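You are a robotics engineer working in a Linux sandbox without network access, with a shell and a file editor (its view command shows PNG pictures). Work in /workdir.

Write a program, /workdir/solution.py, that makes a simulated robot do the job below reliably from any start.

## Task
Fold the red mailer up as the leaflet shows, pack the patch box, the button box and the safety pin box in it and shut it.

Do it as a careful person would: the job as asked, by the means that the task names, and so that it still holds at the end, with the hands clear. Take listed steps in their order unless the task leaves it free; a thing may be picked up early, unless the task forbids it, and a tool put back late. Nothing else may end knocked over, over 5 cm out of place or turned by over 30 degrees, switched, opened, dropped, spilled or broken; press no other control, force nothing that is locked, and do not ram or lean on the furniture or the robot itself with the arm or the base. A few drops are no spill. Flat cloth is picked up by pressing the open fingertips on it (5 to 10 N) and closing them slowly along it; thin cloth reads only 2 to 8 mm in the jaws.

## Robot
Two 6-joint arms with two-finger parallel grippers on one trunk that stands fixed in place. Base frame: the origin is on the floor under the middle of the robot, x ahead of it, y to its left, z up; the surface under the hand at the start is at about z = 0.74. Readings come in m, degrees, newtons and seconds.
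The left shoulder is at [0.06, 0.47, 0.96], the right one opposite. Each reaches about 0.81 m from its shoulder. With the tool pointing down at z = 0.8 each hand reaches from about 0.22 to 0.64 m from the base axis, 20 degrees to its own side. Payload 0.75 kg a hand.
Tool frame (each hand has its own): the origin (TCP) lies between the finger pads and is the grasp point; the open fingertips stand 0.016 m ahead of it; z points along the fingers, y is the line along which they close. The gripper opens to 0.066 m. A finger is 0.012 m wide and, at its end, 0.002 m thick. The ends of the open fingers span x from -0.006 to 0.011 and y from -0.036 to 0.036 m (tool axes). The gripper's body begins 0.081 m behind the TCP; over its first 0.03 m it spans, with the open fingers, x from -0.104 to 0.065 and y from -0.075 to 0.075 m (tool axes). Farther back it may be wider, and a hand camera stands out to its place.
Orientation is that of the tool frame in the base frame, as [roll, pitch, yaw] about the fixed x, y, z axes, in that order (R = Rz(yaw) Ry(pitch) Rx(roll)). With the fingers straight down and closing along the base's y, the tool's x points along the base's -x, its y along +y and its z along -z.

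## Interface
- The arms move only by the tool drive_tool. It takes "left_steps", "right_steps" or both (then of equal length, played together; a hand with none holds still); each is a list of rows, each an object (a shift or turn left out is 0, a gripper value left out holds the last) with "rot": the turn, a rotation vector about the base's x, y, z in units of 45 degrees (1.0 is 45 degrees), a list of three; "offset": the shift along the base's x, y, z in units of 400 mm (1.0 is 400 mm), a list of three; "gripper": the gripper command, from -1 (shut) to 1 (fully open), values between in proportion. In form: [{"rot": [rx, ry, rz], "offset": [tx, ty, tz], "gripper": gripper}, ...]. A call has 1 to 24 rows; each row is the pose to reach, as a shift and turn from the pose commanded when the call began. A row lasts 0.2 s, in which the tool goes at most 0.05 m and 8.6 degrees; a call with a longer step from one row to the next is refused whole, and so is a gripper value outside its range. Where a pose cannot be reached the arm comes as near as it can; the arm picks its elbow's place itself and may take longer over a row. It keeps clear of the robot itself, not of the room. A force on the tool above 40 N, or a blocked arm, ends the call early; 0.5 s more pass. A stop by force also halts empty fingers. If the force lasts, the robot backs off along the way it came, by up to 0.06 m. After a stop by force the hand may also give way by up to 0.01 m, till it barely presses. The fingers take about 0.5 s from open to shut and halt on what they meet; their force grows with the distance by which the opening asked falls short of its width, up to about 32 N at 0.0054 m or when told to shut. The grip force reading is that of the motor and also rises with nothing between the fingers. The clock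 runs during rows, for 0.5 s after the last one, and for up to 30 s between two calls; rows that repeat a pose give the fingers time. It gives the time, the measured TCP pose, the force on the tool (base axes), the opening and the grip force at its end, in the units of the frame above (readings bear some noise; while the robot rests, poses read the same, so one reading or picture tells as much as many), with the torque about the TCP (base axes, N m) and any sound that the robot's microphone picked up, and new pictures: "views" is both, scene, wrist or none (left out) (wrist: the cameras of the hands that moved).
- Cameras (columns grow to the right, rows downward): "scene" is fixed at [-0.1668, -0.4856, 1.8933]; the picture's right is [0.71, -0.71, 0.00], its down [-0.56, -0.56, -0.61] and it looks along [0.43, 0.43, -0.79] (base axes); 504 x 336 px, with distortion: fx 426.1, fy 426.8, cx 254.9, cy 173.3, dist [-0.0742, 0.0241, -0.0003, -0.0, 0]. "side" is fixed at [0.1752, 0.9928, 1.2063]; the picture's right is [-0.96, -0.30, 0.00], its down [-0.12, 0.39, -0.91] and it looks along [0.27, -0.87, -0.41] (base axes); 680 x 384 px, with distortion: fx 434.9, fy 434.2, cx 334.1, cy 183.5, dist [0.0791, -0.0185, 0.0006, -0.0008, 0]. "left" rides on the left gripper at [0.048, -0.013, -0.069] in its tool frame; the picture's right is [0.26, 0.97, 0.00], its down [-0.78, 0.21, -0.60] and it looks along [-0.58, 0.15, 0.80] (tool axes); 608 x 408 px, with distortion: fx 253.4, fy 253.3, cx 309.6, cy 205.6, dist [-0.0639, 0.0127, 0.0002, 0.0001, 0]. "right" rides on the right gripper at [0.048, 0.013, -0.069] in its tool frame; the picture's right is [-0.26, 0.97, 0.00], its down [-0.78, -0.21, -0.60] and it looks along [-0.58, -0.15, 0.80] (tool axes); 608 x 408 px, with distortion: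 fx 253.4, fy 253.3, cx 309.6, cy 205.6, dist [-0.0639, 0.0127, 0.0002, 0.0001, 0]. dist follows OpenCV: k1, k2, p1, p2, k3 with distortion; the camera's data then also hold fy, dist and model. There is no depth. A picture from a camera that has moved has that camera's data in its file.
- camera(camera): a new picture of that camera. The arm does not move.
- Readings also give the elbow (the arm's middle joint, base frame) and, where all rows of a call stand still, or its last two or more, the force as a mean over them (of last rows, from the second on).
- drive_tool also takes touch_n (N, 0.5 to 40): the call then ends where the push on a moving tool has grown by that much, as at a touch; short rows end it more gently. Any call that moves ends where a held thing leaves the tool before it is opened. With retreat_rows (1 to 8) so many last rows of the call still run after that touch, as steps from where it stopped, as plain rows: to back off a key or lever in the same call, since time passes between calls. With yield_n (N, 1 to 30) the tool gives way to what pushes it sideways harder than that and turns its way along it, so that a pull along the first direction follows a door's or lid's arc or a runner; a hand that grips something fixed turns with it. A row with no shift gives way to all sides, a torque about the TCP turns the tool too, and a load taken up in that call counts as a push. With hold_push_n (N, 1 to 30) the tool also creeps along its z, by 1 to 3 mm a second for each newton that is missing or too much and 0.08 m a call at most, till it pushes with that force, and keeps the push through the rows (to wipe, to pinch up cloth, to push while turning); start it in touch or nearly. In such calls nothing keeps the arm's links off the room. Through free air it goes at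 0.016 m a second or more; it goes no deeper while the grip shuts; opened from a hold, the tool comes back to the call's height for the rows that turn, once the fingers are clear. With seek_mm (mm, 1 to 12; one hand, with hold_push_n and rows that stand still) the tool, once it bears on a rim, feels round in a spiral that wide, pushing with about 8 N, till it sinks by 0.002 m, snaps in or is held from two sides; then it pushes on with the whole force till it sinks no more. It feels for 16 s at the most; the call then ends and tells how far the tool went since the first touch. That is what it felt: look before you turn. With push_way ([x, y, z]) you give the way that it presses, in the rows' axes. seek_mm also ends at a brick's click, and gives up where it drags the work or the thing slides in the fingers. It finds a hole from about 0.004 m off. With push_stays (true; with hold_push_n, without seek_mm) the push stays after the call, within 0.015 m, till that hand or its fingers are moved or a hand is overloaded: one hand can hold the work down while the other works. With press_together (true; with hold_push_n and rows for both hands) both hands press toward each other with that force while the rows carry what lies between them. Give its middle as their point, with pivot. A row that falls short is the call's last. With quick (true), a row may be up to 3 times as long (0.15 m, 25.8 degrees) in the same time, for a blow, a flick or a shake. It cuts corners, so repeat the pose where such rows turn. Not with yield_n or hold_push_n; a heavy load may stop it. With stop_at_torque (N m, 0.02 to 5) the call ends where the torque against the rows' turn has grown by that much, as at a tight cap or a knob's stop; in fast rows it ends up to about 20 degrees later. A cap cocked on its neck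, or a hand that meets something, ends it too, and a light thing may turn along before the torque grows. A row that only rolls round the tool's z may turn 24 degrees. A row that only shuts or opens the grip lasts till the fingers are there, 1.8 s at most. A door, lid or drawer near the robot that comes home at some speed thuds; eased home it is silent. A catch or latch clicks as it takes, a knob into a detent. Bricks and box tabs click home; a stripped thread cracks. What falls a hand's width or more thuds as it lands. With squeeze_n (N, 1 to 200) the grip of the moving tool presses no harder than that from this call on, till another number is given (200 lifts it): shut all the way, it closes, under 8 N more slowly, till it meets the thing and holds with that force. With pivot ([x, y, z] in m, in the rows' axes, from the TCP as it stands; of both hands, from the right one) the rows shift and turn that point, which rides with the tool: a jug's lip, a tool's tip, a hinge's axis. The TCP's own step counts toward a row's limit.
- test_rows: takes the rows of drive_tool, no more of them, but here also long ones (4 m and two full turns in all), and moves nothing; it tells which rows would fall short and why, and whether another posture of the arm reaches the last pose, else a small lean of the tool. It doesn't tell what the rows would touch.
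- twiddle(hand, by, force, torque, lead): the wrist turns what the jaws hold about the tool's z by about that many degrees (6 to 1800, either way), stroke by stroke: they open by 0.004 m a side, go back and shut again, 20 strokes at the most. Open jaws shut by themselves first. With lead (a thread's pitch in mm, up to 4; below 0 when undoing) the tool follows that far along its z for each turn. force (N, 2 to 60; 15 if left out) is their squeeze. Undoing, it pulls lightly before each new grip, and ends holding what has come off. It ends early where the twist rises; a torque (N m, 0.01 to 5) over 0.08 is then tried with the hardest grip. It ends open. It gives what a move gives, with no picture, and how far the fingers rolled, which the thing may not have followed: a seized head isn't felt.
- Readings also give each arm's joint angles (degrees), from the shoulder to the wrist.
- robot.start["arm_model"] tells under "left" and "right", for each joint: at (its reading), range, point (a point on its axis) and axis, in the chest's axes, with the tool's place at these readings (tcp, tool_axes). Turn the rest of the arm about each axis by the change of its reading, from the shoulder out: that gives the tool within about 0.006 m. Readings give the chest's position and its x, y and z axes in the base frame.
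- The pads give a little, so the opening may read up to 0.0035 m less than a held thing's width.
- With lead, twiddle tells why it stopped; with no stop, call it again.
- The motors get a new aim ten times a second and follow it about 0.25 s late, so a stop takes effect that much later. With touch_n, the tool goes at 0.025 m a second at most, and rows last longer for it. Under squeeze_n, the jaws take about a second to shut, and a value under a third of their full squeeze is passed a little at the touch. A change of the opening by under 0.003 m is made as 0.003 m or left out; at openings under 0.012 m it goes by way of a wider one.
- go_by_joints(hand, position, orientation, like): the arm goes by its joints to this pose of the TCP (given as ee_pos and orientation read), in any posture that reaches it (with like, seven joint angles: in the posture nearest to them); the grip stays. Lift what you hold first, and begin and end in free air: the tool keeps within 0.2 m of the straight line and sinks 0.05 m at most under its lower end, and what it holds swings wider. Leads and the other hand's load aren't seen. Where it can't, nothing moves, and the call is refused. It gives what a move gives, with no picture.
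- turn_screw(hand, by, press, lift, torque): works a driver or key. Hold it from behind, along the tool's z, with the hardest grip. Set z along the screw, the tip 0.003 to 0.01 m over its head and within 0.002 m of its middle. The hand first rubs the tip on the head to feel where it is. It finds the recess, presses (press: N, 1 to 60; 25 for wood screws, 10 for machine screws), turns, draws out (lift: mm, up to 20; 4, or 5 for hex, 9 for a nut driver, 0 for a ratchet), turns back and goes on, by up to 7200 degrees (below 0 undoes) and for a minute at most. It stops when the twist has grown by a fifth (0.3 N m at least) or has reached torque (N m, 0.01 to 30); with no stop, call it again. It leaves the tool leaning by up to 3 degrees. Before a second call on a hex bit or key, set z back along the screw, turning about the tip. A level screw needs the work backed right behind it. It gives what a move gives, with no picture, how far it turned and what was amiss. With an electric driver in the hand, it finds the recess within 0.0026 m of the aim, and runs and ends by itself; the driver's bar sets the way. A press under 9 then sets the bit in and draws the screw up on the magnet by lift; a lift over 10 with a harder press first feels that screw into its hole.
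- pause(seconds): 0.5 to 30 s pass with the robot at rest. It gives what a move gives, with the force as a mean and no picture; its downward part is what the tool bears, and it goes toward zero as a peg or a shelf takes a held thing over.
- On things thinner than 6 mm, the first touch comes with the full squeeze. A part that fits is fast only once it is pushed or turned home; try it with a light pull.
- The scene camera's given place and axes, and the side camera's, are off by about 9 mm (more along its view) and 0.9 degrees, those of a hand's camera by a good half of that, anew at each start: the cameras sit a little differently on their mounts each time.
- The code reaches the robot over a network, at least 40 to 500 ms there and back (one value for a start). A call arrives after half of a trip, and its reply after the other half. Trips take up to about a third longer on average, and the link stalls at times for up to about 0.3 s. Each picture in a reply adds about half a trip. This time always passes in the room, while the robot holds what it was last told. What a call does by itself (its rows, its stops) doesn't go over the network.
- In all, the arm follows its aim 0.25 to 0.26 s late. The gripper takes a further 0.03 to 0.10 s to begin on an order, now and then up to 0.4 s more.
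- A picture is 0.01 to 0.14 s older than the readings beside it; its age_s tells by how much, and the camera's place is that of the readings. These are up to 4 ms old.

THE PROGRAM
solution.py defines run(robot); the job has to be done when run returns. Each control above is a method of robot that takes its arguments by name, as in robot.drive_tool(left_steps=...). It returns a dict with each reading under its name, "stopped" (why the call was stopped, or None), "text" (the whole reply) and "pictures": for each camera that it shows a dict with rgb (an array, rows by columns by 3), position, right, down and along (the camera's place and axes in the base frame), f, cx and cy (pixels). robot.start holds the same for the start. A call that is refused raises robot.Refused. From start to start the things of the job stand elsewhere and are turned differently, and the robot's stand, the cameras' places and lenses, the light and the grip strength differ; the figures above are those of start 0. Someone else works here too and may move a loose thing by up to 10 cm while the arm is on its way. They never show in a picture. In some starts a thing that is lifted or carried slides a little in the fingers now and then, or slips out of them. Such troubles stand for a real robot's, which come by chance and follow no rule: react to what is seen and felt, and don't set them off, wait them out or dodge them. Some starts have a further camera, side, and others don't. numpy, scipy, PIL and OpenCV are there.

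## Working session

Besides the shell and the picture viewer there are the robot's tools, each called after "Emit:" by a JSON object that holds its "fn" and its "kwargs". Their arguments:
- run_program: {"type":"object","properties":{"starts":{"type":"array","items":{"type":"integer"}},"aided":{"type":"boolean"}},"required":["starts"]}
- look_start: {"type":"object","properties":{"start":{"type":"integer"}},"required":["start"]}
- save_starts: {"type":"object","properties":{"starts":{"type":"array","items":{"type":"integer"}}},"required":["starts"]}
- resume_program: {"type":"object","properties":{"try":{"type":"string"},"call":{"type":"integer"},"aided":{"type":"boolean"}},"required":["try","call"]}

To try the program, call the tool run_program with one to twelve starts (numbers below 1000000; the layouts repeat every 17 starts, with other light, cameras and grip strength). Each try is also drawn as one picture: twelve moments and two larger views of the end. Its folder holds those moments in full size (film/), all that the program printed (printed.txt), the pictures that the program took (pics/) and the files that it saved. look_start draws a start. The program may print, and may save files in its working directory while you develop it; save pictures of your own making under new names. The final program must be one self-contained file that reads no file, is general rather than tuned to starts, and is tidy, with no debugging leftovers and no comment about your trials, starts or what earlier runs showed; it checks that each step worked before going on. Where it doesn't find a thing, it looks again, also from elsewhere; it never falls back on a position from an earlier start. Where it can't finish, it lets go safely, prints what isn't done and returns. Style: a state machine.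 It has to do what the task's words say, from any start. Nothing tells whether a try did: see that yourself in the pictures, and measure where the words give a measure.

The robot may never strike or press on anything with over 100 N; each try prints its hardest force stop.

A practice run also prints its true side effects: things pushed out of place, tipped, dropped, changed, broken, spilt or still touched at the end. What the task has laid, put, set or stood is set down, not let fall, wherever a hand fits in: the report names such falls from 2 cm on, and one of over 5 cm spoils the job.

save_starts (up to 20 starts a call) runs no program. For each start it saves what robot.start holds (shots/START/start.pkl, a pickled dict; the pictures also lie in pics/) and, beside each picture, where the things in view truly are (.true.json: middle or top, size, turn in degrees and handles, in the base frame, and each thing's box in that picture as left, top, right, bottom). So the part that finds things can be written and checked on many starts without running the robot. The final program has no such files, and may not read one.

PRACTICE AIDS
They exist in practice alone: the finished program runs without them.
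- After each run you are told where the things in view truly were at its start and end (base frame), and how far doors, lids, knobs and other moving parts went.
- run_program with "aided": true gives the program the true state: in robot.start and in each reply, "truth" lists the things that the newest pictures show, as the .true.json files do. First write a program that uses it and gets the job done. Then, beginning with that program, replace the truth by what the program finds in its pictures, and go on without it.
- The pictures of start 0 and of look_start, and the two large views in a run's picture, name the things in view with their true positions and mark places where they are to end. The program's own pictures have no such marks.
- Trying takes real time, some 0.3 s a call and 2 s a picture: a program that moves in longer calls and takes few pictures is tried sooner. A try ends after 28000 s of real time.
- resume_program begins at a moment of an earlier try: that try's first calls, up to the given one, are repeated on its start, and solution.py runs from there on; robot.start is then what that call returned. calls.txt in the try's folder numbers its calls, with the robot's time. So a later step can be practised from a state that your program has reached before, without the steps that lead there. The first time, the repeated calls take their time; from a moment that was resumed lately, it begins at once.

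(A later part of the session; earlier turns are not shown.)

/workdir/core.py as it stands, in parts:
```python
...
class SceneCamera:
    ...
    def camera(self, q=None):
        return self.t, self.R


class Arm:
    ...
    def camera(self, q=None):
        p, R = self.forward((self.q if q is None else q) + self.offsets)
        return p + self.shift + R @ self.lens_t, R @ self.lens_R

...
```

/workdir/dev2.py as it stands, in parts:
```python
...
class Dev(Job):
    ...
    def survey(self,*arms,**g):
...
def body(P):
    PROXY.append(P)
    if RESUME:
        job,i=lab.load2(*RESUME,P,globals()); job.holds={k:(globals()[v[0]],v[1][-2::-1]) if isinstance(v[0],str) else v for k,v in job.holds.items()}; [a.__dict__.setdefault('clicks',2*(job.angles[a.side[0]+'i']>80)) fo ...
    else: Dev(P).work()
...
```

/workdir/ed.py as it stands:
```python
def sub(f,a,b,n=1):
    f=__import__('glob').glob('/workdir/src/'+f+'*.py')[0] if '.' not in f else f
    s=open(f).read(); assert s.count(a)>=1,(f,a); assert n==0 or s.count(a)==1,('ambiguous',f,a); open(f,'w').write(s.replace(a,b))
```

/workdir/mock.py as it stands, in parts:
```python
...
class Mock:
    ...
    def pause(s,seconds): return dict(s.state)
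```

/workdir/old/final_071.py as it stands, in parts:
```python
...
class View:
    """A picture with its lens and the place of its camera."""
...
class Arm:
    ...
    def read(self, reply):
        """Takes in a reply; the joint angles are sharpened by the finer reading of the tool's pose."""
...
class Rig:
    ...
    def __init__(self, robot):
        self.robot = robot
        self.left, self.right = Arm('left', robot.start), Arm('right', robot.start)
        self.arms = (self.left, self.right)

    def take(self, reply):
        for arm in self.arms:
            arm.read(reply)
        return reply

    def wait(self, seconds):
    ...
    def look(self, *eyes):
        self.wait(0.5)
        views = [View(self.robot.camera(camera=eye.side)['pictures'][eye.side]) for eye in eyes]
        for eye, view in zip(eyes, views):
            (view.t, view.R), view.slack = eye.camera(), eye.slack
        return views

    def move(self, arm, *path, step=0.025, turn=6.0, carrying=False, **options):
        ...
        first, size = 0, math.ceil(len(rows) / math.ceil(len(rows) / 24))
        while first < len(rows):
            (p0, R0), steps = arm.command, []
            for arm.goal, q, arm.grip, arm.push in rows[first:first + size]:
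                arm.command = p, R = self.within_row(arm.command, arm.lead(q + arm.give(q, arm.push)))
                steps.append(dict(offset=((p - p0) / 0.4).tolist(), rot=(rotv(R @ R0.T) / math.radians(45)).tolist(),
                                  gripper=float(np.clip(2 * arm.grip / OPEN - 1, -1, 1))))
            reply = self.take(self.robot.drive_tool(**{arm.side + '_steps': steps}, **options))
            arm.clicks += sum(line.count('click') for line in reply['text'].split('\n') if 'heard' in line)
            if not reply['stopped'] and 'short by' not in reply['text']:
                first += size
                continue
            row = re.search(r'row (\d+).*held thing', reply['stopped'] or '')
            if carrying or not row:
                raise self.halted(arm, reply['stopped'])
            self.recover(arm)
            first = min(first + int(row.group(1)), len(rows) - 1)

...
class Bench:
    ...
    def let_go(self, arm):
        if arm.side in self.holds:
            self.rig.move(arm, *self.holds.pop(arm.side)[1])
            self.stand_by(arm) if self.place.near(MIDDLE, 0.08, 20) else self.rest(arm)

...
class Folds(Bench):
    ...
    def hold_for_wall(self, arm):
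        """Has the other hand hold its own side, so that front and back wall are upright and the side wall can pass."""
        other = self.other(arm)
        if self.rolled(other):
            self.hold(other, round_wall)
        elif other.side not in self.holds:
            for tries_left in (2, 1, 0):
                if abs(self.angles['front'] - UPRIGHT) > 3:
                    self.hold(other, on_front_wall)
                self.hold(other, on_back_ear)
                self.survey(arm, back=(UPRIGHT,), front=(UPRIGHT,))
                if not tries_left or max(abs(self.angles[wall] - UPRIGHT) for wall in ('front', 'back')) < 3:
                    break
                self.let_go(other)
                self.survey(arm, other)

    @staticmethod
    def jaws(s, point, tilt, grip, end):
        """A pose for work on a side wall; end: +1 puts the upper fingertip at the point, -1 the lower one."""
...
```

Emit:
{"fn": "run_program", "kwargs": {"starts": [86,69], "aided": true}}

```text
start 86: the program ran to its end; ended at 1524 s after 819 calls; force stops 0; side effects: none; picture: runs/073_start86/film.png
truly, at the start (base frame, m): red mailer middle [0.37, 0.355, 0.741], turned -79.0 degrees; patch box middle [0.386, -0.039, 0.748], turned -107.0 degrees; red mailer inside top [0.374, 0.356, 0.743], turned -79.0 degrees; button box middle [0.296, -0.005, 0.748], turned -90.0 degrees; safety pin box middle [0.494, 0.028, 0.748], turned -81.0 degrees; red mailer right inner wall middle [0.411, 0.145, 0.741], turned to 0.0 degrees (shut 90.0, open 0.0); red mailer left outer wall middle [0.344, 0.487, 0.741], turned to -0.0 degrees (shut 90.0, open 0.0); red mailer back wall middle [0.464, 0.373, 0.741], turned to -0.0 degrees (shut 90.0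, open 0.0); red mailer right front ear middle [0.301, 0.218, 0.741], turned to -0.0 degrees (shut 90.0, open 0.0); red mailer right wall top middle [0.404, 0.183, 0.741], turned to 0.0 degrees (shut 90.0, open 0.0); red mailer left back ear middle [0.439, 0.492, 0.741], turned to 0.0 degrees (shut 90.0, open 0.0); red mailer front wall middle [0.277, 0.337, 0.741], turned to 0.0 degrees (shut 90.0, open 0.0); red mailer left front ear middle [0.255, 0.456, 0.741], turned to -0.0 degrees (shut 90.0, open 0.0); red mailer left wall top middle [0.337, 0.527, 0.741], turned to 0.0 degrees (shut 90.0, open 0.0); red mailer right outer wall middle [0.396, 0.222, 0.741], turned to -0.0 degrees (shut 90.0, open 0.0); red mailer left inner wall middle [0.329, 0.565, 0.741], turned to 0.0 degrees (shut 90.0, open 0.0)
truly, at the end (base frame, m): red mailer middle [0.374, 0.01, 0.741], turned -87.0 degrees; patch box middle [0.377, 0.062, 0.751], turned 2.0 degrees; red mailer inside top [0.378, 0.01, 0.743], turned -87.0 degrees; button box middle [0.378, -0.049, 0.751], turned 3.0 degrees; safety pin box middle [0.376, 0.004, 0.751], turned 3.0 degrees; red mailer left wall top middle [0.369, 0.105, 0.815], turned to 88.4 degrees (shut 90.0, open 0.0); red mailer right wall top middle [0.378, -0.085, 0.815], turned to 90.1 degrees (shut 90.0, open 0.0); red mailer left front ear middle [0.337, 0.104, 0.777], turned to 89.5 degrees (shut 90.0, open 0.0); red mailer left outer wall middle [0.369, 0.108, 0.778], turned to 89.6 degrees (shut 90.0, open 0.0); red mailer left lid wing middle [0.371, 0.097, 0.785], turned to 89.4 degrees (shut 90.0, open 0.0); red mailer left inner wall middle [0.37, 0.101, 0.779], turned to 91.0 degrees (shut 90.0, open 0.0); red mailer right front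 ear middle [0.345, -0.086, 0.777], turned to 89.5 degrees (shut 90.0, open 0.0); red mailer left back ear middle [0.401, 0.107, 0.776], turned to 89.5 degrees (shut 90.0, open 0.0); red mailer right outer wall middle [0.378, -0.088, 0.778], turned to 89.6 degrees (shut 90.0, open 0.0); red mailer right inner wall middle [0.378, -0.081, 0.779], turned to 89.3 degrees (shut 90.0, open 0.0); red mailer right lid wing middle [0.379, -0.077, 0.785], turned to 90.2 degrees (shut 90.0, open 0.0)
truly, parts that move: red mailer right inner wall turns from 90 (shut) to 0 (open) degrees: 0 at the start, 0 to 109.7 on the way, 89.3 at the end; red mailer left outer wall turns from 90 (shut) to 0 (open) degrees: -0 at the start, -0.1 to 90.3 on the way, 89.6 at the end; red mailer back wall turns from 90 (shut) to 0 (open) degrees: -0 at the start, -0 to 91 on the way, 91 at the end; red mailer right front ear turns from 90 (shut) to 0 (open) degrees: -0 at the start, -11.5 to 148.6 on the way, 89.5 at the end; red mailer right wall top turns from 90 (shut) to 0 (open) degrees: 0 at the start, -0.2 to 97.6 on the way, 90.1 at the end; red mailer left back ear turns from 90 (shut) to 0 (open) degrees: 0 at the start, -16.1 to 153.7 on the way, 89.5 at the end; red mailer front wall turns from 90 (shut) to 0 (open) degrees: 0 at the start, 0 to 141.9 on the way, 89.3 at the end; red mailer left front ear turns from 90 (shut) to 0 (open) degrees: -0 at the start, -11.5 to 150.3 on the way, 89.5 at the end

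start 69: the program ran to its end; ended at 1494 s after 858 calls; force stops 0; side effects: none; picture: runs/073_start69/film.png
truly, at the start (base frame, m): red mailer middle [0.37, 0.355, 0.741], turned -79.0 degrees; patch box middle [0.386, -0.039, 0.748], turned -107.0 degrees; red mailer inside top [0.374, 0.356, 0.743], turned -79.0 degrees; button box middle [0.296, -0.005, 0.748], turned -90.0 degrees; safety pin box middle [0.494, 0.028, 0.748], turned -81.0 degrees; red mailer right inner wall middle [0.411, 0.145, 0.741], turned to 0.0 degrees (shut 90.0, open 0.0); red mailer right wall top middle [0.404, 0.183, 0.741], turned to 0.0 degrees (shut 90.0, open 0.0); red mailer right front ear middle [0.301, 0.218, 0.741], turned to -0.0 degrees (shut 90.0, open 0.0); red mailer right outer wall middle [0.396, 0.222, 0.741], turned to -0.0 degrees (shut 90.0, open 0.0); red mailer left front ear middle [0.255, 0.456, 0.741], turned to -0.0 degrees (shut 90.0, open 0.0); red mailer left outer wall middle [0.344, 0.487, 0.741], turned to -0.0 degrees (shut 90.0, open 0.0); red mailer front wall middle [0.277, 0.337, 0.741], turned to 0.0 degrees (shut 90.0, open 0.0); red mailer right back ear middle [0.486, 0.254, 0.741], turned to 0.0 degrees (shut 90.0, open 0.0); mailer leaflet middle [0.705, -0.062, 0.873], turned -92.0 degrees; red mailer left wall top middle [0.337, 0.527, 0.741], turned to 0.0 degrees (shut 90.0, open 0.0); red mailer left back ear middle [0.439, 0.492, 0.741], turned to 0.0 degrees (shut 90.0, open 0.0)
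truly, at the end (base frame, m): red mailer middle [0.365, 0.009, 0.741], turned -89.0 degrees; patch box middle [0.37, 0.061, 0.751], turned 0.0 degrees; red mailer inside top [0.369, 0.009, 0.743], turned -89.0 degrees; button box middle [0.37, -0.05, 0.751], turned 1.0 degrees; safety pin box middle [0.37, 0.004, 0.751], turned -179.0 degrees; red mailer left wall top middle [0.364, 0.105, 0.815], turned to 89.1 degrees (shut 90.0, open 0.0); red mailer right wall top middle [0.366, -0.086, 0.815], turned to 89.2 degrees (shut 90.0, open 0.0); red mailer left front ear middle [0.331, 0.104, 0.777], turned to 89.5 degrees (shut 90.0, open 0.0); red mailer left outer wall middle [0.364, 0.108, 0.778], turned to 89.6 degrees (shut 90.0, open 0.0); red mailer left lid wing middle [0.365, 0.097, 0.786], turned to 89.6 degrees (shut 90.0, open 0.0); red mailer left inner wall middle [0.364, 0.101, 0.779], turned to 90.4 degrees (shut 90.0, open 0.0); red mailer right front ear middle [0.333, -0.086, 0.777], turned to 89.5 degrees (shut 90.0, open 0.0); red mailer right outer wall middle [0.366, -0.089, 0.778], turned to 89.6 degrees (shut 90.0, open 0.0); red mailer left back ear middle [0.396, 0.105, 0.776], turned to 89.5 degrees (shut 90.0, open 0.0); red mailer right lid wing middle [0.367, -0.078, 0.786], turned to 89.7 degrees (shut 90.0, open 0.0); red mailer right inner wall middle [0.366, -0.082, 0.779], turned to 90.2 degrees (shut 90.0, open 0.0)
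truly, parts that move: red mailer right inner wall turns from 90 (shut) to 0 (open) degrees: 0 at the start, 0 to 110.4 on the way, 90.2 at the end; red mailer right wall top turns from 90 (shut) to 0 (open) degrees: 0 at the start, -0.3 to 98.6 on the way, 89.2 at the end; red mailer right front ear turns from 90 (shut) to 0 (open) degrees: -0 at the start, -25.2 to 151.8 on the way, 89.5 at the end; red mailer right outer wall turns from 90 (shut) to 0 (open) degrees: -0 at the start, -2 to 90.3 on the way, 89.6 at the end; red mailer left front ear turns from 90 (shut) to 0 (open) degrees: -0 at the start, -25.2 to 150.2 on the way, 89.5 at the end; red mailer left outer wall turns from 90 (shut) to 0 (open) degrees: -0 at the start, -0.8 to 90.3 on the way, 89.6 at the end; red mailer front wall turns from 90 (shut) to 0 (open) degrees: 0 at the start, 0 to 147.1 on the way, 89.3 at the end; red mailer right back ear turns from 90 (shut) to 0 (open) degrees: 0 at the start, -27.8 to 155.7 on the way, 89.5 at the end
```

```bash
cd /workdir && cp old/final_071.py solution.py; cut -c1-170 runs/073_start86/out.txt | grep -v "width" | sed -n '1,140p'
```

```text
[0] t=0 #0 find the blank
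   sights [2, 7, 5] fingers [6, 3] miss 0.59 (0.370 0.355 11) err 7.7 -5.0 -0.0 [-1.  -0.1 -0.1  4.7 -2.5  0.7] [-0.3  0.1 -0.1  0.4 -1.8  2.5]
[44] t=57 #1 find the boxes
    pat (0.394 -0.042 72) err [ 8. -3. -1. -1.]; but (0.305 -0.009 -90) err [ 9. -4.  0.  0.]; saf (0.501 0.022 -82) err [ 7. -6. -0. -1.]
[56] t=73 #2 set the button box aside
    pat (0.394 -0.042 72) err [ 8. -3. -1. -1.]; but (0.508 -0.274 -0) err [ 7. -4. -2. -0.]; saf (0.501 0.022 -82) err [ 7. -6. -0. -1.]
[80] t=118 #3 set the patch box aside
    pat (0.541 -0.205 -1) err [ 8. -5. -1. -1.]; but (0.508 -0.274 -0) err [ 7. -4. -2. -0.]; saf (0.501 0.022 -82) err [ 7. -6. -0. -1.]
[106] t=161 #4 set the safety pin box aside
   [118] no fit safety pin box
    pat (0.541 -0.205 -1) err [ 8. -5. -1. -1.]; but (0.508 -0.274 -0) err [ 7. -4. -2. -0.]; saf (0.281 -0.272 89) err [ 7. -4. -1. -1.]
[141] t=217 #5 slide the blank
   [146] survey (0.370 0.355 11) err 7.9 -5.1 -0.0 h496/664 v0.8 
   [160] survey (0.407 0.270 25) err 5.1 -6.8 0.1 h508/636 v0.9 lid=4/0
   [165] survey (0.407 0.270 25) err 6.0 -7.1 0.1 h465/672 v0.8 
   [176] survey (0.426 0.198 33) err 4.2 -7.8 -0.0 h477/646 v0.9 
   [181] survey (0.426 0.198 33) err 5.0 -8.4 -0.1 h396/596 v0.8 
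   [192] survey (0.419 0.177 33) err 4.6 -7.5 -0.2 h453/646 v0.9 
[192] t=318 #6 measure the blank
   sights [4, 11, 13] fingers [10, 10] miss 0.65 (0.419 0.177 33) err 4.5 -6.8 -0.1 [-0.9 -0.3  0.2  4.7 -2.6  0.8] [-0.2  0.1 -0.2  0.4 -1.7  2.5]
[236] t=373 #7 lift the wing
   [248] survey (0.419 0.177 33) err 4.8 -7.6 -0.1 h247/449 v0.9 
[258] t=421 #8 fold the back wall
   [275] survey (0.415 0.176 34) err 3.4 -5.7 0.3 h351/553 v0.9 back=85/0 lid=11/10
[275] t=479 #9 lift the front edge
   [279] survey (0.414 0.176 34) err 3.9 -7.3 -0.1 h333/472 v1.2 back=86/84 lid=11/13
[291] t=512 #10 fold the front wall
   [296] stopped: stopped in row 9 (left hand): the held thing left the tool; the commanded pose is now the measured one
   [306] survey (0.431 0.183 29) err 4.8 -7.0 0.2 h416/654 v1.0 front=84/84 back=83/82 lid=12/13 lfe=-11/-1 rfe=-10/-1
[306] t=554 #11 shift the tray
   [319] survey (0.373 0.014 0) err 7.0 -3.2 0.2 h402/720 v1.0 front=85/84 back=81/80 lid=14/14
[319] t=580 #12 fold the left front ear
   [334] survey (0.372 0.013 1) err 7.6 -2.6 -0.0 h279/677 v1.1 front=95/75 back=81/80 lid=14/14 lfe=1/88
   FAILED fold the left front ear front=75 back=80 lid=14 lfe=88 lbe=-4 rbe=-4
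   [342] survey (0.372 0.013 1) err 7.3 -4.2 -0.1 h481/974 v0.7 front=95/75 back=81/80 lid=14/14 lfe=55/88
[342] t=628 #12 fold the left front ear
   [358] survey (0.372 0.013 1) err 7.5 -2.4 0.1 h281/685 v1.1 front=96/75 back=81/80 lid=14/14 lfe=89/89
[358] t=667 #13 fold the left back ear
   [368] survey (0.372 0.013 1) err 7.2 -2.4 0.0 h289/804 v1.1 front=97/75 back=74/73 lid=13/14 lbe=93/90
[368] t=693 #14 fold the right front ear
   [385] survey (0.371 0.014 1) err 7.5 -4.4 -0.3 h371/742 v0.9 front=97/76 back=73/73 lid=14/14 rfe=93/87
[385] t=734 #15 fold the right back ear
   [395] survey (0.371 0.014 1) err 7.4 -3.7 -0.3 h407/792 v0.9 front=96/76 back=73/72 lid=14/14 rfe=94/87 rbe=92/90
[395] t=761 #16 lean the lid back
   [406] survey (0.370 0.014 0) err 6.3 -3.1 -0.9 h414/700 v0.9 front=76/76 back=82/82 lid=-10/-10 tuck=-9/0 rfe=93/87
[406] t=784 #17 right the front wall
   [415] survey (0.369 0.014 -0) err 7.5 -3.3 0.1 h429/830 v0.9 front=85/85 back=82/82 lid=-10/-10 tuck=-9/0 rfe=92/87
[415] t=805 #18 raise the right wall
   [421] survey (0.369 0.014 -0) err 7.0 -3.5 0.1 h629/1188 v0.7 front=85/85 back=82/82 lid=-10/-10 tuck=-9/0
   [446] survey (0.370 0.016 -0) err 6.6 -3.3 -0.1 h521/1144 v0.7 front=85/85 back=81/81 lid=-11/-9 tuck=-9/0 ro=46/45 ri=2/1
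[446] t=866 #19 roll the right wall
   [455] survey (0.371 0.015 0) err 8.0 -3.7 0.6 h369/725 v0.9 front=87/85 back=89/89 lid=-9/-9 tuck=-9/0
   [464] heard: click, click
   [468] survey (0.372 0.016 2) err 6.6 -3.0 -0.1 h354/596 v1.0 front=87/88 back=89/89 lid=-10/-9 ro=90/90 rt=80/80 ri=100/99
[468] t=908 #20 lock the right wall
   [480] survey (0.372 0.016 2) err 7.8 -3.7 -0.1 h436/772 v0.9 front=88/88 back=89/89 lid=-9/-9 rt=80/91 ri=100/89
[480] t=931 #21 raise the left wall
   [487] survey (0.375 0.014 3) err 7.6 -4.3 -0.3 h650/1141 v0.7 front=88/88 back=89/89 lid=-9/-9
   [509] survey (0.373 0.013 2) err 7.5 -4.1 0.2 h542/1030 v0.7 front=88/88 back=89/89 lid=-9/-9 lo=45/45 li=3/1
[509] t=991 #22 roll the left wall
   [522] survey (0.372 0.012 3) err 5.8 -3.6 0.0 h224/591 v0.9 front=88/88 back=89/89 lid=-11/-9 lo=50/51 lt=46/55 li=59/46
   FAILED roll the left wall front=88 back=89 lid=-9 lfe=89 lbe=90 lo=51 lt=55 li=46 rfe=90 rbe=90 ro=90 rt=91 ri=89
   [532] survey (0.372 0.013 3) err 7.2 -4.4 -0.1 h542/1038 v0.7 front=88/88 back=89/89 lid=-10/-9 lo=50/51 lt=46/55 li=59/45
   [536] survey (0.372 0.013 3) err 7.1 -4.1 -0.1 h549/1033 v0.7 front=88/88 back=89/89 lid=-10/-9 lt=43/55 li=59/45
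   [540] survey (0.372 0.013 3) err 7.2 -4.0 -0.1 h556/1035 v0.7 front=88/88 back=89/89 lid=-10/-9 lt=43/55 li=59/45
[540] t=1046 #22 roll the left wall
   [553] heard: click, click
   [557] survey (0.372 0.011 3) err 5.3 -4.7 -0.3 h251/543 v0.9 front=90/89 back=89/89 lid=-11/-9 lo=90/90 lt=81/80 li=100/99
[557] t=1079 #23 lock the left wall
   [569] survey (0.371 0.011 3) err 7.1 -4.0 0.2 h343/738 v1.0 front=89/89 back=90/89 lid=-11/-10 lt=81/89 li=100/90
[569] t=1099 #24 press the right wall home
   [586] survey (0.371 0.011 3) err 7.5 -4.2 -0.2 h366/717 v0.9 front=90/89 back=90/89 lid=-10/-10
[586] t=1135 #25 pack the patch box
   [620] survey (0.371 0.011 3) err 7.4 -4.9 0.2 h396/869 v0.7 front=89/89 back=90/89 lid=-11/-10
    pat (0.381 0.023 3) err [ 8. -4.  0.  1.]; but (0.508 -0.274 -0) err [ 7. -4. -2. -0.]; saf (0.281 -0.272 89) err [ 7. -4. -1. -1.]
[622] t=1190 #26 stow the patch box
   [638] survey (0.371 0.011 3) err 7.5 -3.5 0.2 h225/736 v1.0 front=89/89 back=90/89 lid=-10/-10
   [649] survey (0.371 0.011 3) err 7.4 -3.9 0.1 h242/734 v1.1 front=89/89 back=89/89 lid=-10/-10
    pat (0.382 0.060 2) err [ 8. -2.  0.  0.]; but (0.508 -0.274 -0) err [ 7. -4. -2. -0.]; saf (0.281 -0.272 89) err [ 7. -4. -1. -1.]
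[651] t=1229 #27 pack the button box
   [684] survey (0.371 0.011 3) err 7.4 -5.0 0.2 h408/870 v0.7 front=89/89 back=90/89 lid=-10/-10
    pat (0.382 0.060 2) err [ 8. -2.  0.  0.]; but (0.382 -0.022 3) err [ 7. -3. -0. -0.]; saf (0.281 -0.272 89) err [ 7. -4. -1. -1.]
[686] t=1278 #28 stow the button box
   [699] survey (0.371 0.011 3) err 8.0 -4.1 0.1 h301/787 v1.1 front=89/89 back=90/89 lid=-11/-10
    pat (0.382 0.060 2) err [ 8. -2.  0.  0.]; but (0.384 -0.048 3) err [ 8. -3. -1. -0.]; saf (0.281 -0.272 89) err [ 7. -4. -1. -1.]
[701] t=1302 #29 pack the safety pin box
   [727] unsettled [-0.3  0.3  4.1]
   [735] survey (0.371 0.012 3) err 7.7 -5.4 0.0 h406/869 v0.7 front=89/89 back=90/89 lid=-11/-10
    pat (0.382 0.060 2) err [ 7. -3.  0.  0.]; but (0.384 -0.048 3) err [ 8. -1. -1. -1.]; saf (0.381 0.002 3) err [ 7. -4.  0.  0.]
[737] t=1357 #30 tidy the row of boxes
   [742] survey (0.371 0.012 3) err 7.5 -5.4 0.0 h409/875 v0.7 front=89/89 back=90/89 lid=-12/-10
    pat (0.382 0.060 2) err [ 7. -3.  1.  0.]; but (0.384 -0.051 4) err [ 8. -4. -2. -0.]; saf (0.381 0.002 3) err [ 7. -4.  0.  0.]
[745] t=1368 #31 fold the tuck flap
   [761] survey (0.373 0.012 3) err 8.3 -4.4 0.3 h525/775 v0.9 front=88/89 back=90/89 lid=-10/-10 tuck=59/59
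[761] t=1403 #32 fold the right wing
   [764] survey (0.373 0.012 3) err 8.2 -4.4 0.4 h532/775 v0.9 front=88/89 back=89/89 lid=-9/-10
   [773] survey (0.372 0.012 3) err 8.4 -4.6 0.2 h534/777 v0.9 front=88/89 back=92/91 lid=-7/-6 rw=90/90
[773] t=1424 #33 fold the left wing
   [784] survey (0.374 0.012 3) err 7.6 -3.8 -0.1 h328/749 v1.0 front=89/90 back=92/91 lid=-8/-6
   [793] survey (0.374 0.011 3) err 7.7 -3.8 -0.4 h358/824 v1.0 front=89/89 back=92/91 lid=-5/-3 lw=87/90
[793] t=1466 #34 see that the lid is open
[793] t=1466 #35 shut the lid
   [800] survey (0.374 0.010 3) err 7.1 -4.5 -0.1 h755/1116 v0.7 front=89/89 back=92/91 lid=-4/-3
   [817] survey (0.374 0.010 3) err 6.2 -4.8 0.1 h485/752 v0.8 front=91/89 back=92/91 lid=91/91 tuck=88/88
real time 2910 s
```

```bash
cd /workdir && cut -c1-190 runs/073_start69/out.txt | grep -v "width" | grep -n "FAILED\|heard\|stopped\|no fit"; echo; cut -c1-190 runs/073_start69/out.txt | sed -n '/#25 pack/,$p' | grep -v width
```

```text
10:   [123] no fit safety pin box
50:   [470] heard: click, click
58:   [530] heard: click, click
71:   [632] stopped: stopped in row 6 (right hand): the held thing left the tool; the commanded pose is now the measured one
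72:Stopped while trying to pack the button box: stopped in row 6 (right hand): the held thing left the tool; the commanded pose is now the measured one
74:   FAILED pack the button box front=89 back=90 lid=-12 lfe=90 lbe=90 lo=90 lt=89 li=90 rfe=90 rbe=90 ro=90 rt=90 ri=90
78:   [648] no fit button box
79:   [648] no fit button box
80:   [654] no fit button box
88:   [719] no fit safety pin box
89:   [719] no fit safety pin box
90:   [729] no fit safety pin box
91:   [729] no fit safety pin box
92:   [739] no fit safety pin box
93:   [739] no fit safety pin box

[562] t=1045 #25 pack the patch box
   [597] survey (0.366 0.007 0) err 7.8 -4.4 -0.1 h528/884 v0.7 front=89/89 back=89/90 lid=-11/-12
    pat (0.376 0.022 0) err [ 7. -4. -0.  0.]; but (0.510 -0.274 0) err [ 8. -4. -2.  0.]; saf (0.590 -0.299 1) err [10. 10. -1. 19.]
[599] t=1097 #26 stow the patch box
   [612] survey (0.366 0.007 0) err 8.2 -4.1 -0.1 h345/731 v0.8 front=89/89 back=90/90 lid=-12/-12
    pat (0.379 0.056 -1) err [ 7. -2. -0. -0.]; but (0.510 -0.274 0) err [ 8. -4. -2.  0.]; saf (0.590 -0.299 1) err [10. 10. -1. 19.]
[614] t=1117 #27 pack the button box
   [632] stopped: stopped in row 6 (right hand): the held thing left the tool; the commanded pose is now the measured one
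Stopped while trying to pack the button box: stopped in row 6 (right hand): the held thing left the tool; the commanded pose is now the measured one
    pat (0.379 0.056 -1) err [ 7. -2. -0. -0.]; but (0.509 -0.274 1) err [ 95. -37.  -1.  -0.]; saf (0.590 -0.299 1) err [10. 10. -1. 19.]
   FAILED pack the button box front=89 back=90 lid=-12 lfe=90 lbe=90 lo=90 lt=89 li=90 rfe=90 rbe=90 ro=90 rt=90 ri=90
   [641] survey (0.366 0.007 0) err 8.1 -3.4 0.1 h836/1057 v0.7 front=89/89 back=90/90 lid=-12/-12
[641] t=1156 #27 pack the button box
   [646] survey (0.366 0.007 0) err 7.9 -4.1 0.1 h559/885 v0.7 front=89/89 back=90/90 lid=-12/-12
   [648] no fit button box
   [648] no fit button box
   [654] no fit button box
   [683] survey (0.366 0.007 0) err 7.6 -4.1 0.2 h544/884 v0.7 front=90/89 back=90/90 lid=-12/-12
    pat (0.379 0.056 -1) err [ 7. -2. -0. -0.]; but (0.377 -0.025 -0) err [ 7. -2.  1. -0.]; saf (0.590 -0.299 1) err [10. 10. -1. 19.]
[685] t=1211 #28 stow the button box
   [698] survey (0.366 0.007 0) err 8.2 -3.8 0.0 h387/738 v0.8 front=89/89 back=90/90 lid=-12/-12
   [709] survey (0.366 0.007 0) err 8.3 -3.7 0.0 h391/738 v0.8 front=89/89 back=90/90 lid=-12/-12
    pat (0.379 0.056 -1) err [ 7. -2. -0. -0.]; but (0.379 -0.052 -0) err [ 7. -3. -0. -0.]; saf (0.590 -0.299 1) err [10. 10. -1. 19.]
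[711] t=1243 #29 pack the safety pin box
   [719] no fit safety pin box
   [719] no fit safety pin box
   [729] no fit safety pin box
   [729] no fit safety pin box
   [739] no fit safety pin box
   [739] no fit safety pin box
   [767] survey (0.366 0.007 0) err 7.7 -4.1 -0.0 h542/881 v0.7 front=89/89 back=90/90 lid=-12/-12
    pat (0.379 0.056 -1) err [ 7. -3. -0. -0.]; but (0.379 -0.052 -0) err [ 7. -2. -0. -1.]; saf (0.378 -0.001 1) err [ 7. -4.  0.  0.]
[769] t=1322 #30 tidy the row of boxes
   [774] survey (0.366 0.007 0) err 7.5 -4.1 0.0 h532/882 v0.7 front=89/89 back=90/90 lid=-12/-12
    pat (0.379 0.057 -1) err [ 7. -2.  0.  0.]; but (0.379 -0.053 1) err [ 7. -3. -2. -0.]; saf (0.378 -0.000 1) err [ 7. -3.  1.  0.]
[777] t=1330 #31 fold the tuck flap
   [795] survey (0.368 0.008 -0) err 8.7 -2.9 0.3 h575/804 v0.9 front=90/90 back=89/89 lid=-9/-9 tuck=58/58
[795] t=1367 #32 fold the right wing
   [798] survey (0.368 0.008 -0) err 8.7 -2.9 0.3 h568/801 v0.9 front=90/90 back=89/89 lid=-8/-9
   [807] survey (0.368 0.008 0) err 8.8 -2.9 0.3 h649/856 v0.9 front=89/90 back=91/90 lid=-6/-6 rw=90/90
[807] t=1387 #33 fold the left wing
   [819] survey (0.370 0.008 1) err 7.1 -3.8 -0.2 h611/823 v0.9 front=89/89 back=91/90 lid=-4/-5
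   [828] survey (0.369 0.007 0) err 7.9 -4.2 -0.1 h592/827 v0.9 front=89/89 back=91/91 lid=-4/-4 lw=91/90
[828] t=1430 #34 see that the lid is open
[828] t=1430 #35 shut the lid
   [835] survey (0.369 0.006 0) err 7.9 -4.0 -0.1 h1036/1159 v0.7 front=90/89 back=92/91 lid=-5/-4
   [856] survey (0.365 0.009 1) err 7.5 -3.7 -0.0 h574/778 v0.7 front=91/89 back=93/91 lid=91/90 tuck=88/89
real time 2788 s
```

```bash
cd /workdir && ls runs/072_start86/pics | grep png | awk -F_ '$1>=490 && $1<=620' | tr '\n' ' '; cat mont.py; sed -n '380,470p' runs/072_start86/calls.txt | awk '{printf "%s:%s:%s ", $1,$2,substr($4,1,2)}'
```

```text
492_scene.png 493_right.png 498_scene.png 499_left.png 500_right.png 517_scene.png 518_left.png 519_right.png 532_scene.png 533_left.png 549_scene.png 550_left.png 557_scene.png 558_left.png 559_right.png 561_scene.png 562_left.png 563_right.png 565_scene.png 566_left.png 567_right.png 590_scene.png 591_left.png 607_scene.png 608_left.png 615_scene.png 616_left.png 617_right.png 619_scene.png 620_left.png "mont.py run cols scale name... : montage of pics into v/a.png"
import sys,lab
from PIL import Image
d=lab.rd(sys.argv[1]); c=int(sys.argv[2]); s=float(sys.argv[3]); I=[Image.open(f'{d}/{n if "/" in n else "pics/"+n}.png') for n in sys.argv[4:]]
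w,h=int(608*s),int(408*s); im=Image.new('RGB',(w*c,h*-(-len(I)//c)))
for i,x in enumerate(I): im.paste(x.resize((w,int(x.height*w/x.width)),Image.LANCZOS),(w*(i%c),h*(i//c)))
im.save('/workdir/v/a.png')
380:723.2:dr 381:724.3:pa 382:724.4:ca 383:724.5:ca 384:728.6:go 385:730.8:dr 386:733.4:dr 387:735.0:dr 388:737.3:go 389:739.1:dr 390:740.2:pa 391:740.3:ca 392:740.5:ca 393:746.2:dr 394:747.7:go 395:748.9:pa 396:749.0:ca 397:749.2:ca 398:749.3:ca 399:755.0:go 400:758.0:dr 401:759.2:dr 402:760.5:dr 403:762.7:dr 404:764.5:go 405:766.1:dr 406:767.3:dr 407:768.5:dr 408:771.1:dr 409:772.7:dr 410:775.4:dr 411:778.4:dr 412:782.6:dr 413:786.3:pa 414:789.9:dr 415:793.5:dr 416:797.2:go 417:798.6:dr 418:799.7:pa 419:799.8:ca 420:799.9:ca 421:800.1:ca 422:804.1:go 423:807.4:dr 424:808.5:dr 425:809.8:dr 426:812.5:dr 427:813.6:pa 428:813.7:ca 429:813.8:ca 430:817.1:go 431:818.7:dr 432:823.4:dr 433:828.0:dr 434:829.2:dr 435:830.8:dr 436:832.4:dr 437:834.1:dr 438:836.7:dr 439:837.8:pa 440:837.9:ca 441:838.0:ca 442:841.7:go 443:843.5:dr 444:844.7:dr 445:845.9:dr 446:848.1:dr 447:850.7:dr 448:854.4:go 449:856.2:dr 450:857.3:pa 451:857.4:ca 452:857.6:ca 453:863.0:dr 454:864.7:go 455:865.9:dr 456:867.0:pa 457:867.1:ca 458:867.2:ca 459:867.4:ca 460:872.8:go 461:875.9:dr 462:878.1:dr 463:879.8:go 464:881.5:dr 465:884.1:dr 466:885.7:dr 467:888.4:dr 468:891.4:dr 469:895.4:dr 470:899.0:pa 
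```

```bash
cd /workdir && python3 - <<'E'
import cv2,numpy as np
d='runs/072_start86/pics/'
T=[]
for n in ('533_left','550_left','558_left','559_right','591_left','617_right'):
    im=cv2.imread(d+n+'.png').astype(float); T.append((255*np.clip(im/np.percentile(im,99),0,1)**.7).astype('uint8'))
cv2.imwrite('v/a.png',np.vstack([np.hstack(T[i:i+2]) for i in (0,2,4)]))
E
cat > solution.py <<'E'
def run(robot):
    def show(tag, r):
        print(tag, [l[:120] for l in r.get('text', '').split('\n') if 'heard' in l or 'stopp' in l], r.get('left_width'),
              {t['name'][11:]: t['now'] for t in r.get('truth') or [] if 'now' in t and 'left' in t['name']})
    show('start', robot.start)
    show('pause', robot.pause(seconds=0.5))
    show('scene', robot.camera(camera='scene'))
    show('left', robot.camera(camera='left'))
    show('right', robot.camera(camera='right'))
    show('pause', robot.pause(seconds=4))
    show('left', robot.camera(camera='left'))
E
```

```text
(no output)
```

View /workdir/v/a.png

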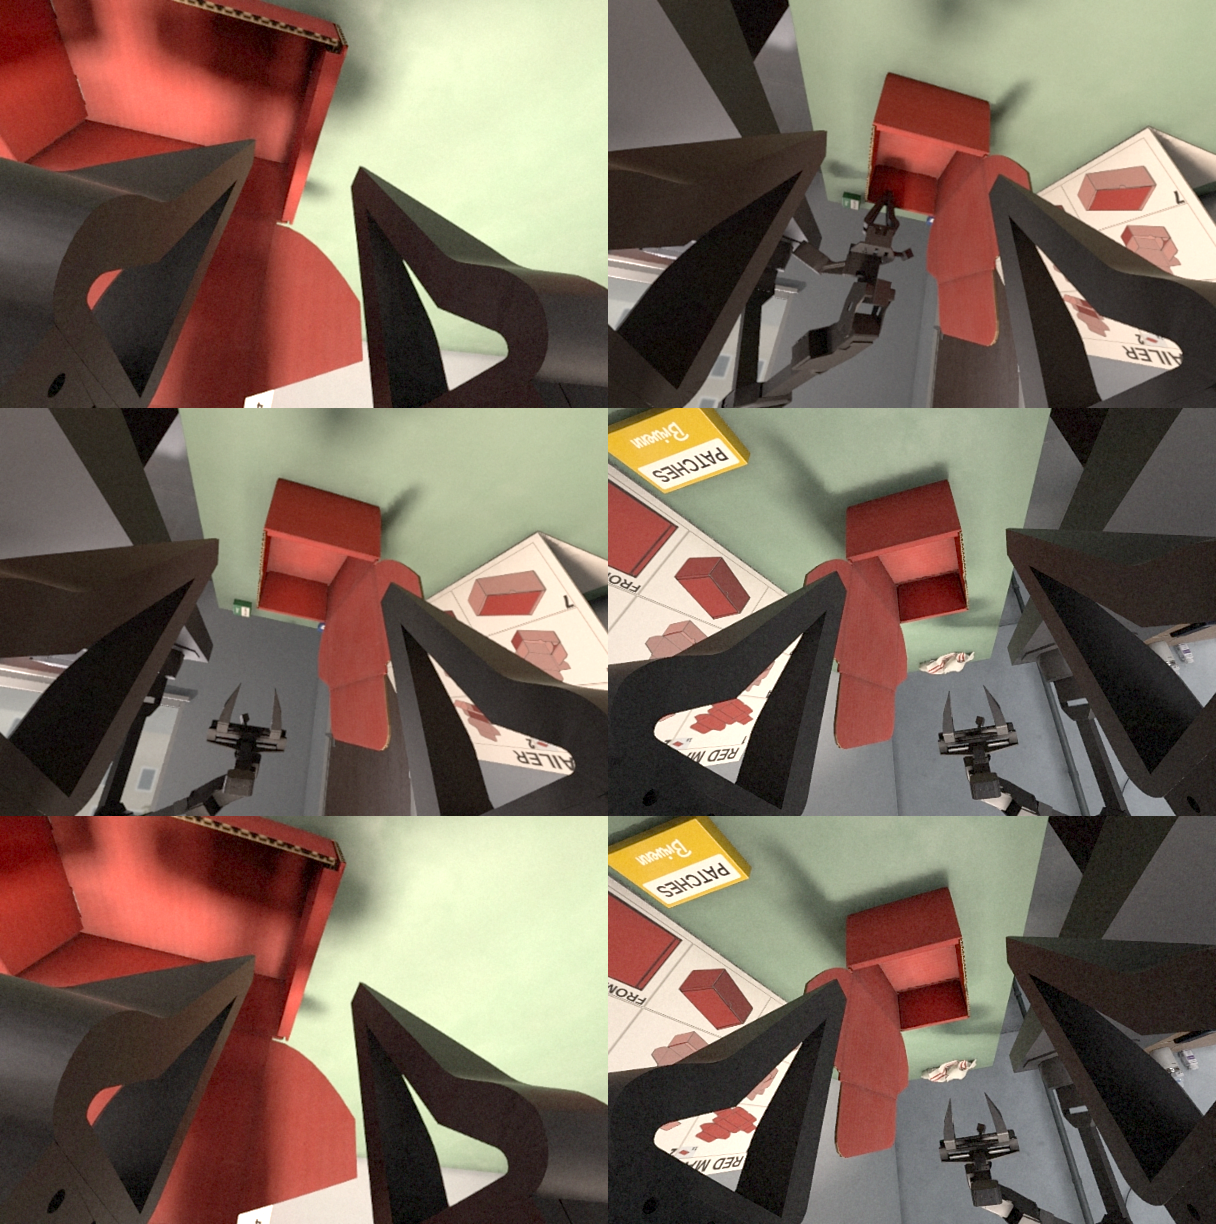

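Emit:
{"fn": "resume_program", "kwargs": {"try": "072_start86", "call": 489, "aided": true}}

```text
start 86: the program ran to its end; ended at 949 s after 6 calls; force stops 0; side effects: kit box right side is still touched; kit box right inner is still touched; picture: runs/074_start86/film.png
truly, at the start (base frame, m): red mailer middle [0.37, 0.355, 0.741], turned -79.0 degrees; patch box middle [0.386, -0.039, 0.748], turned -107.0 degrees; red mailer inside top [0.374, 0.356, 0.743], turned -79.0 degrees; button box middle [0.296, -0.005, 0.748], turned -90.0 degrees; safety pin box middle [0.494, 0.028, 0.748], turned -81.0 degrees; red mailer right inner wall middle [0.411, 0.145, 0.741], turned to 0.0 degrees (shut 90.0, open 0.0); red mailer left outer wall middle [0.344, 0.487, 0.741], turned to -0.0 degrees (shut 90.0, open 0.0); red mailer back wall middle [0.464, 0.373, 0.741], turned to -0.0 degrees (shut 90.0, open 0.0); red mailer right front ear middle [0.301, 0.218, 0.741], turned to -0.0 degrees (shut 90.0, open 0.0); red mailer right wall top middle [0.404, 0.183, 0.741], turned to 0.0 degrees (shut 90.0, open 0.0); red mailer left back ear middle [0.439, 0.492, 0.741], turned to 0.0 degrees (shut 90.0, open 0.0); red mailer front wall middle [0.277, 0.337, 0.741], turned to 0.0 degrees (shut 90.0, open 0.0); red mailer left front ear middle [0.255, 0.456, 0.741], turned to -0.0 degrees (shut 90.0, open 0.0); red mailer left wall top middle [0.337, 0.527, 0.741], turned to 0.0 degrees (shut 90.0, open 0.0); red mailer right outer wall middle [0.396, 0.222, 0.741], turned to -0.0 degrees (shut 90.0, open 0.0); red mailer left inner wall middle [0.329, 0.565, 0.741], turned to 0.0 degrees (shut 90.0, open 0.0)
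truly, at the end (base frame, m): red mailer middle [0.37, 0.01, 0.741], turned -89.0 degrees; patch box middle [0.534, -0.2, 0.748], turned 0.0 degrees; red mailer inside top [0.374, 0.01, 0.743], turned -89.0 degrees; button box middle [0.501, -0.269, 0.748], turned 0.0 degrees; safety pin box middle [0.273, -0.268, 0.748], turned -90.0 degrees; red mailer right front ear middle [0.339, -0.085, 0.777], turned to 89.5 degrees (shut 90.0, open 0.0); red mailer right wall top middle [0.372, -0.085, 0.814], turned to 90.8 degrees (shut 90.0, open 0.0); red mailer right inner wall middle [0.372, -0.082, 0.778], turned to 89.6 degrees (shut 90.0, open 0.0); red mailer right outer wall middle [0.372, -0.088, 0.778], turned to 89.8 degrees (shut 90.0, open 0.0); red mailer right back ear middle [0.405, -0.084, 0.777], turned to 89.5 degrees (shut 90.0, open 0.0); red mailer left wall top middle [0.369, 0.105, 0.815], turned to 80.2 degrees (shut 90.0, open 0.0); red mailer left lid wing middle [0.437, 0.126, 0.871], turned to -0.6 degrees (shut 90.0, open 0.0); red mailer front wall middle [0.311, 0.009, 0.778], turned to 89.2 degrees (shut 90.0, open 0.0); red mailer left inner wall middle [0.369, 0.102, 0.78], turned to 99.1 degrees (shut 90.0, open 0.0); red mailer left front ear middle [0.336, 0.105, 0.777], turned to 89.5 degrees (shut 90.0, open 0.0); red mailer left outer wall middle [0.369, 0.109, 0.778], turned to 89.7 degrees (shut 90.0, open 0.0)
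truly, parts that move: red mailer right inner wall turns from 90 (shut) to 0 (open) degrees: 0 at the start, 0 to 109.5 on the way, 89.6 at the end; red mailer left outer wall turns from 90 (shut) to 0 (open) degrees: -0 at the start, -0.2 to 90.3 on the way, 89.7 at the end; red mailer back wall turns from 90 (shut) to 0 (open) degrees: -0 at the start, -0 to 89.1 on the way, 89 at the end; red mailer right front ear turns from 90 (shut) to 0 (open) degrees: -0 at the start, -29.7 to 156.3 on the way, 89.5 at the end; red mailer right wall top turns from 90 (shut) to 0 (open) degrees: 0 at the start, -0.2 to 98.5 on the way, 90.8 at the end; red mailer left back ear turns from 90 (shut) to 0 (open) degrees: 0 at the start, -18.3 to 153.4 on the way, 89.6 at the end; red mailer front wall turns from 90 (shut) to 0 (open) degrees: 0 at the start, 0 to 148.9 on the way, 89.2 at the end; red mailer left front ear turns from 90 (shut) to 0 (open) degrees: -0 at the start, -29.7 to 149.4 on the way, 89.5 at the end
start [] 0.0398 {'left wall top': 80.1, 'left lid wing': -0.6, 'left front ear': 89.5, 'left inner wall': 99.2, 'left outer wall': 89.7}
pause ['heard: click, click'] 0.0398 {'left wall top': 80.2, 'left lid wing': -0.6, 'left front ear': 89.5, 'left inner wall': 99.1, 'left outer wall': 89.7}
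scene [] None {'left wall top': 80.2, 'left lid wing': -0.6, 'left front ear': 89.5, 'left inner wall': 99.1, 'left outer wall': 89.7}
left [] None {'left wall top': 80.2, 'left lid wing': -0.6, 'left inner wall': 99.1, 'left front ear': 89.5, 'left outer wall': 89.7}
right [] None {'left wall top': 80.2, 'left lid wing': -0.6, 'left inner wall': 99.1, 'left front ear': 89.5, 'left outer wall': 89.7}
pause [] 0.0398 {'left wall top': 80.2, 'left lid wing': -0.6, 'left inner wall': 99.1, 'left front ear': 89.5, 'left outer wall': 89.7}
left [] None {'left wall top': 80.2, 'left lid wing': -0.6, 'left inner wall': 99.1, 'left front ear': 89.5, 'left outer wall': 89.7}
```

```bash
cd /workdir && cp old/final_071.py solution.py && python3 - <<'E'
from ed import sub
sub('c_',"""        self.arms = (self.left, self.right)

    def take(self, reply):
        for arm in self.arms:
            arm.read(reply)
        return reply
""","""        self.arms, self.locking = (self.left, self.right), None

    def listen(self, reply):
        \"\"\"Counts the clicks in a reply for the hand that is locking its side wall.\"\"\"
        if self.locking:
            self.locking.clicks += sum(line.count('click') for line in re.findall('heard.*', reply.get('text', '')))
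        return reply

    def take(self, reply):
        for arm in self.arms:
            arm.read(reply)
        return self.listen(reply)
""")
sub('c_',"views = [View(self.robot.camera(camera=eye.side)['pictures'][eye.side]) for eye in eyes]","views = [View(self.listen(self.robot.camera(camera=eye.side))['pictures'][eye.side]) for eye in eyes]")
sub('c_',"""            arm.clicks += sum(line.count('click') for line in reply['text'].split('\\n') if 'heard' in line)
""","")
sub('e_',"""                self.let_go(other)
                self.survey(arm, other)

    @staticmethod""","""                self.let_go(other)
                self.survey(arm, other)
        self.rig.locking = arm

    @staticmethod""")
sub('dev2.py',"job.__dict__.setdefault('misses',0);","job.__dict__.setdefault('misses',0); job.rig.__dict__.setdefault('locking',None);")
E
cat sw.py; cat sa.py | head -40; for r in 069 070 073; do for d in runs/${r}_*; do echo "$d $(grep -A2 -E '#1[2345] fold' $d/out.txt | grep survey | grep -oE '(front|back)=[0-9-]+/[0-9-]+' | tr '\n' ' ' | sed 's/front/f/g;s/back/b/g') | before $(grep -A4 '#11 shift' $d/out.txt | grep survey | head -1 | grep -oE '(front|back)=[0-9-]+/[0-9-]+' | tr '\n' ' ')"; done; done
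```

```text
"sw.py run.n ... : redo surveys, raw | fit overlay into v/a.png"
from sv import *
rows=[]
for a in sys.argv[1:]:
    run,n=a.rsplit('.',1); d=load(lab.rd(run)+'/sv_%04d.pkl'%int(n)); B,b=redo(d); print(a,b['hits'],b['score'],b['sought'],{k:(round(a),round(d['true'].get(k,999))) for k,a in b['angles'].items() if abs(a)>3})
    ims=[draw(v,b['place'],b['angles'],1.3) for v in d['V'][-2:]]; H=max(i.shape[0] for i in ims); rows.append(np.hstack([np.pad(i,((0,H-i.shape[0]),(0,0),(0,0))) for i in ims]))
W=max(r.shape[1] for r in rows); cv2.imwrite('v/a.png',np.vstack([np.pad(r,((0,0),(0,W-r.shape[1]),(0,0))) for r in rows]))
"sa.py run n : per-start results of a survey"
from sv import *
for n in sys.argv[2:]:
    d=load(lab.rd(sys.argv[1])+'/sv_%04d.pkl'%int(n)); g=d['guess']; A0=d['angles']
    loose={k:1.0 if abs(a)<4 else 3.0 for k,a in A0.items()}|dict.fromkeys(g,10.0)
    for a in [A0|dict(zip(g,v)) for v in zip(*g.values())]+[A0|d['true']]:
        b=fit_mailer(d['V'],d['pl'],a,loose); print(n,[round(a[k]) for k in g],b['hits'],b['score'],{k:round(v) for k,v in b['angles'].items() if k in g or k in('front','back','lid')},{k:int(v) for k,v in b['wrong'].items() if v>3})
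runs/069_start10 f=81/80 b=84/83 f=81/80 b=79/77 f=78/77 b=78/77 f=78/77 b=77/76  | before front=89/88 back=84/83 
runs/069_start12 f=79/78 b=82/82  | before front=87/86 back=82/82 
runs/069_start14 f=81/80 b=83/82 f=81/80 b=75/74 f=80/80 b=74/74 f=80/80 b=73/74  | before front=89/88 back=83/82 
runs/069_start15  | before front=81/43 back=85/78 
runs/069_start16 f=85/80 b=81/81 f=81/80 b=76/76 f=79/78 b=76/76 f=79/78 b=75/75  | before front=89/88 back=81/81 
runs/069_start18 f=80/79 b=81/81 f=80/79 b=75/74 f=78/78 b=75/74 f=78/78 b=72/72  | before front=88/87 back=81/81 
runs/069_start3 f=80/80 b=83/82 f=80/80 b=76/75 f=80/80 b=76/75 f=80/80 b=74/73  | before front=88/88 back=83/82 
runs/069_start30 f=83/80 b=81/80 f=81/80 b=75/74 f=79/78 b=74/74 f=79/78 b=76/76  | before front=89/88 back=81/80 
runs/069_start4 f=83/82 b=84/84 f=82/82 b=78/78 f=81/80 b=78/78 f=81/80 b=75/75  | before front=89/89 back=84/84 
runs/069_start6 f=82/81 b=81/81 f=81/81 b=76/75 f=81/80 b=75/75 f=81/80 b=75/75  | before front=88/87 back=82/82 
runs/069_start7 f=80/79 b=82/82 f=80/79 b=75/74 f=79/78 b=75/74 f=78/78 b=72/72  | before front=88/88 back=82/82 
runs/069_start8 f=81/80 b=82/81 f=80/80 b=76/74 f=80/80 b=75/74 f=80/80 b=74/74  | before front=87/87 back=82/81 
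runs/070_start12 f=80/79 b=83/82 f=80/79 b=76/76 f=78/78 b=76/76 f=79/78 b=75/75  | before front=88/87 back=83/82 
runs/070_start15 f=80/80 b=80/80 f=80/80 b=75/74 f=79/79 b=74/74 f=79/79 b=74/74  | before front=87/87 back=81/80 
runs/070_start37 f=81/80 b=82/82 f=81/80 b=76/75 f=80/80 b=75/75 f=80/80 b=75/74  | before front=89/88 back=82/82 
runs/070_start39 f=81/81 b=82/82 f=81/81 b=77/76 f=80/80 b=76/76 f=80/80 b=75/75  | before front=90/89 back=82/82 
runs/070_start40 f=81/80 b=81/80 f=80/80 b=77/76 f=80/80 b=76/76 f=80/80 b=76/76  | before front=88/87 back=81/80 
runs/070_start41  | before 
runs/070_start43 f=81/80 b=83/83 f=81/80 b=79/78 f=80/79 b=78/78 f=80/79 b=78/77  | before front=88/88 back=83/83 
runs/070_start44 f=81/81 b=82/82 f=81/81 b=75/75 f=79/79 b=75/75 f=79/79 b=74/74  | before front=88/88 back=82/82 
runs/070_start45 f=80/79 b=83/83 f=79/79 b=76/76 f=78/78 b=76/76 f=78/78 b=75/76  | before front=87/87 back=83/83 
runs/070_start48 f=82/81 b=82/81 f=81/81 b=75/74 f=81/80 b=75/74 f=81/80 b=75/75  | before front=88/87 back=82/81 
runs/070_start51 f=80/79 b=81/80 f=80/79 b=76/75 f=78/78 b=76/75 f=78/78 b=75/74  | before front=88/87 back=81/80 
runs/070_start53 f=79/79 b=82/82 f=79/79 b=76/76 f=78/77 b=76/76 f=78/77 b=74/74  | before front=87/87 back=82/82 
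runs/073_start69 f=79/78 b=83/82 f=79/78 b=76/76 f=78/78 b=76/76 f=78/78 b=75/75  | before front=87/87 back=83/82 
runs/073_start86 f=95/75 b=81/80 f=96/75 b=81/80 f=97/75 b=74/73 f=97/76 b=73/73 f=96/76 b=73/72  | before front=85/84 back=81/80 
```

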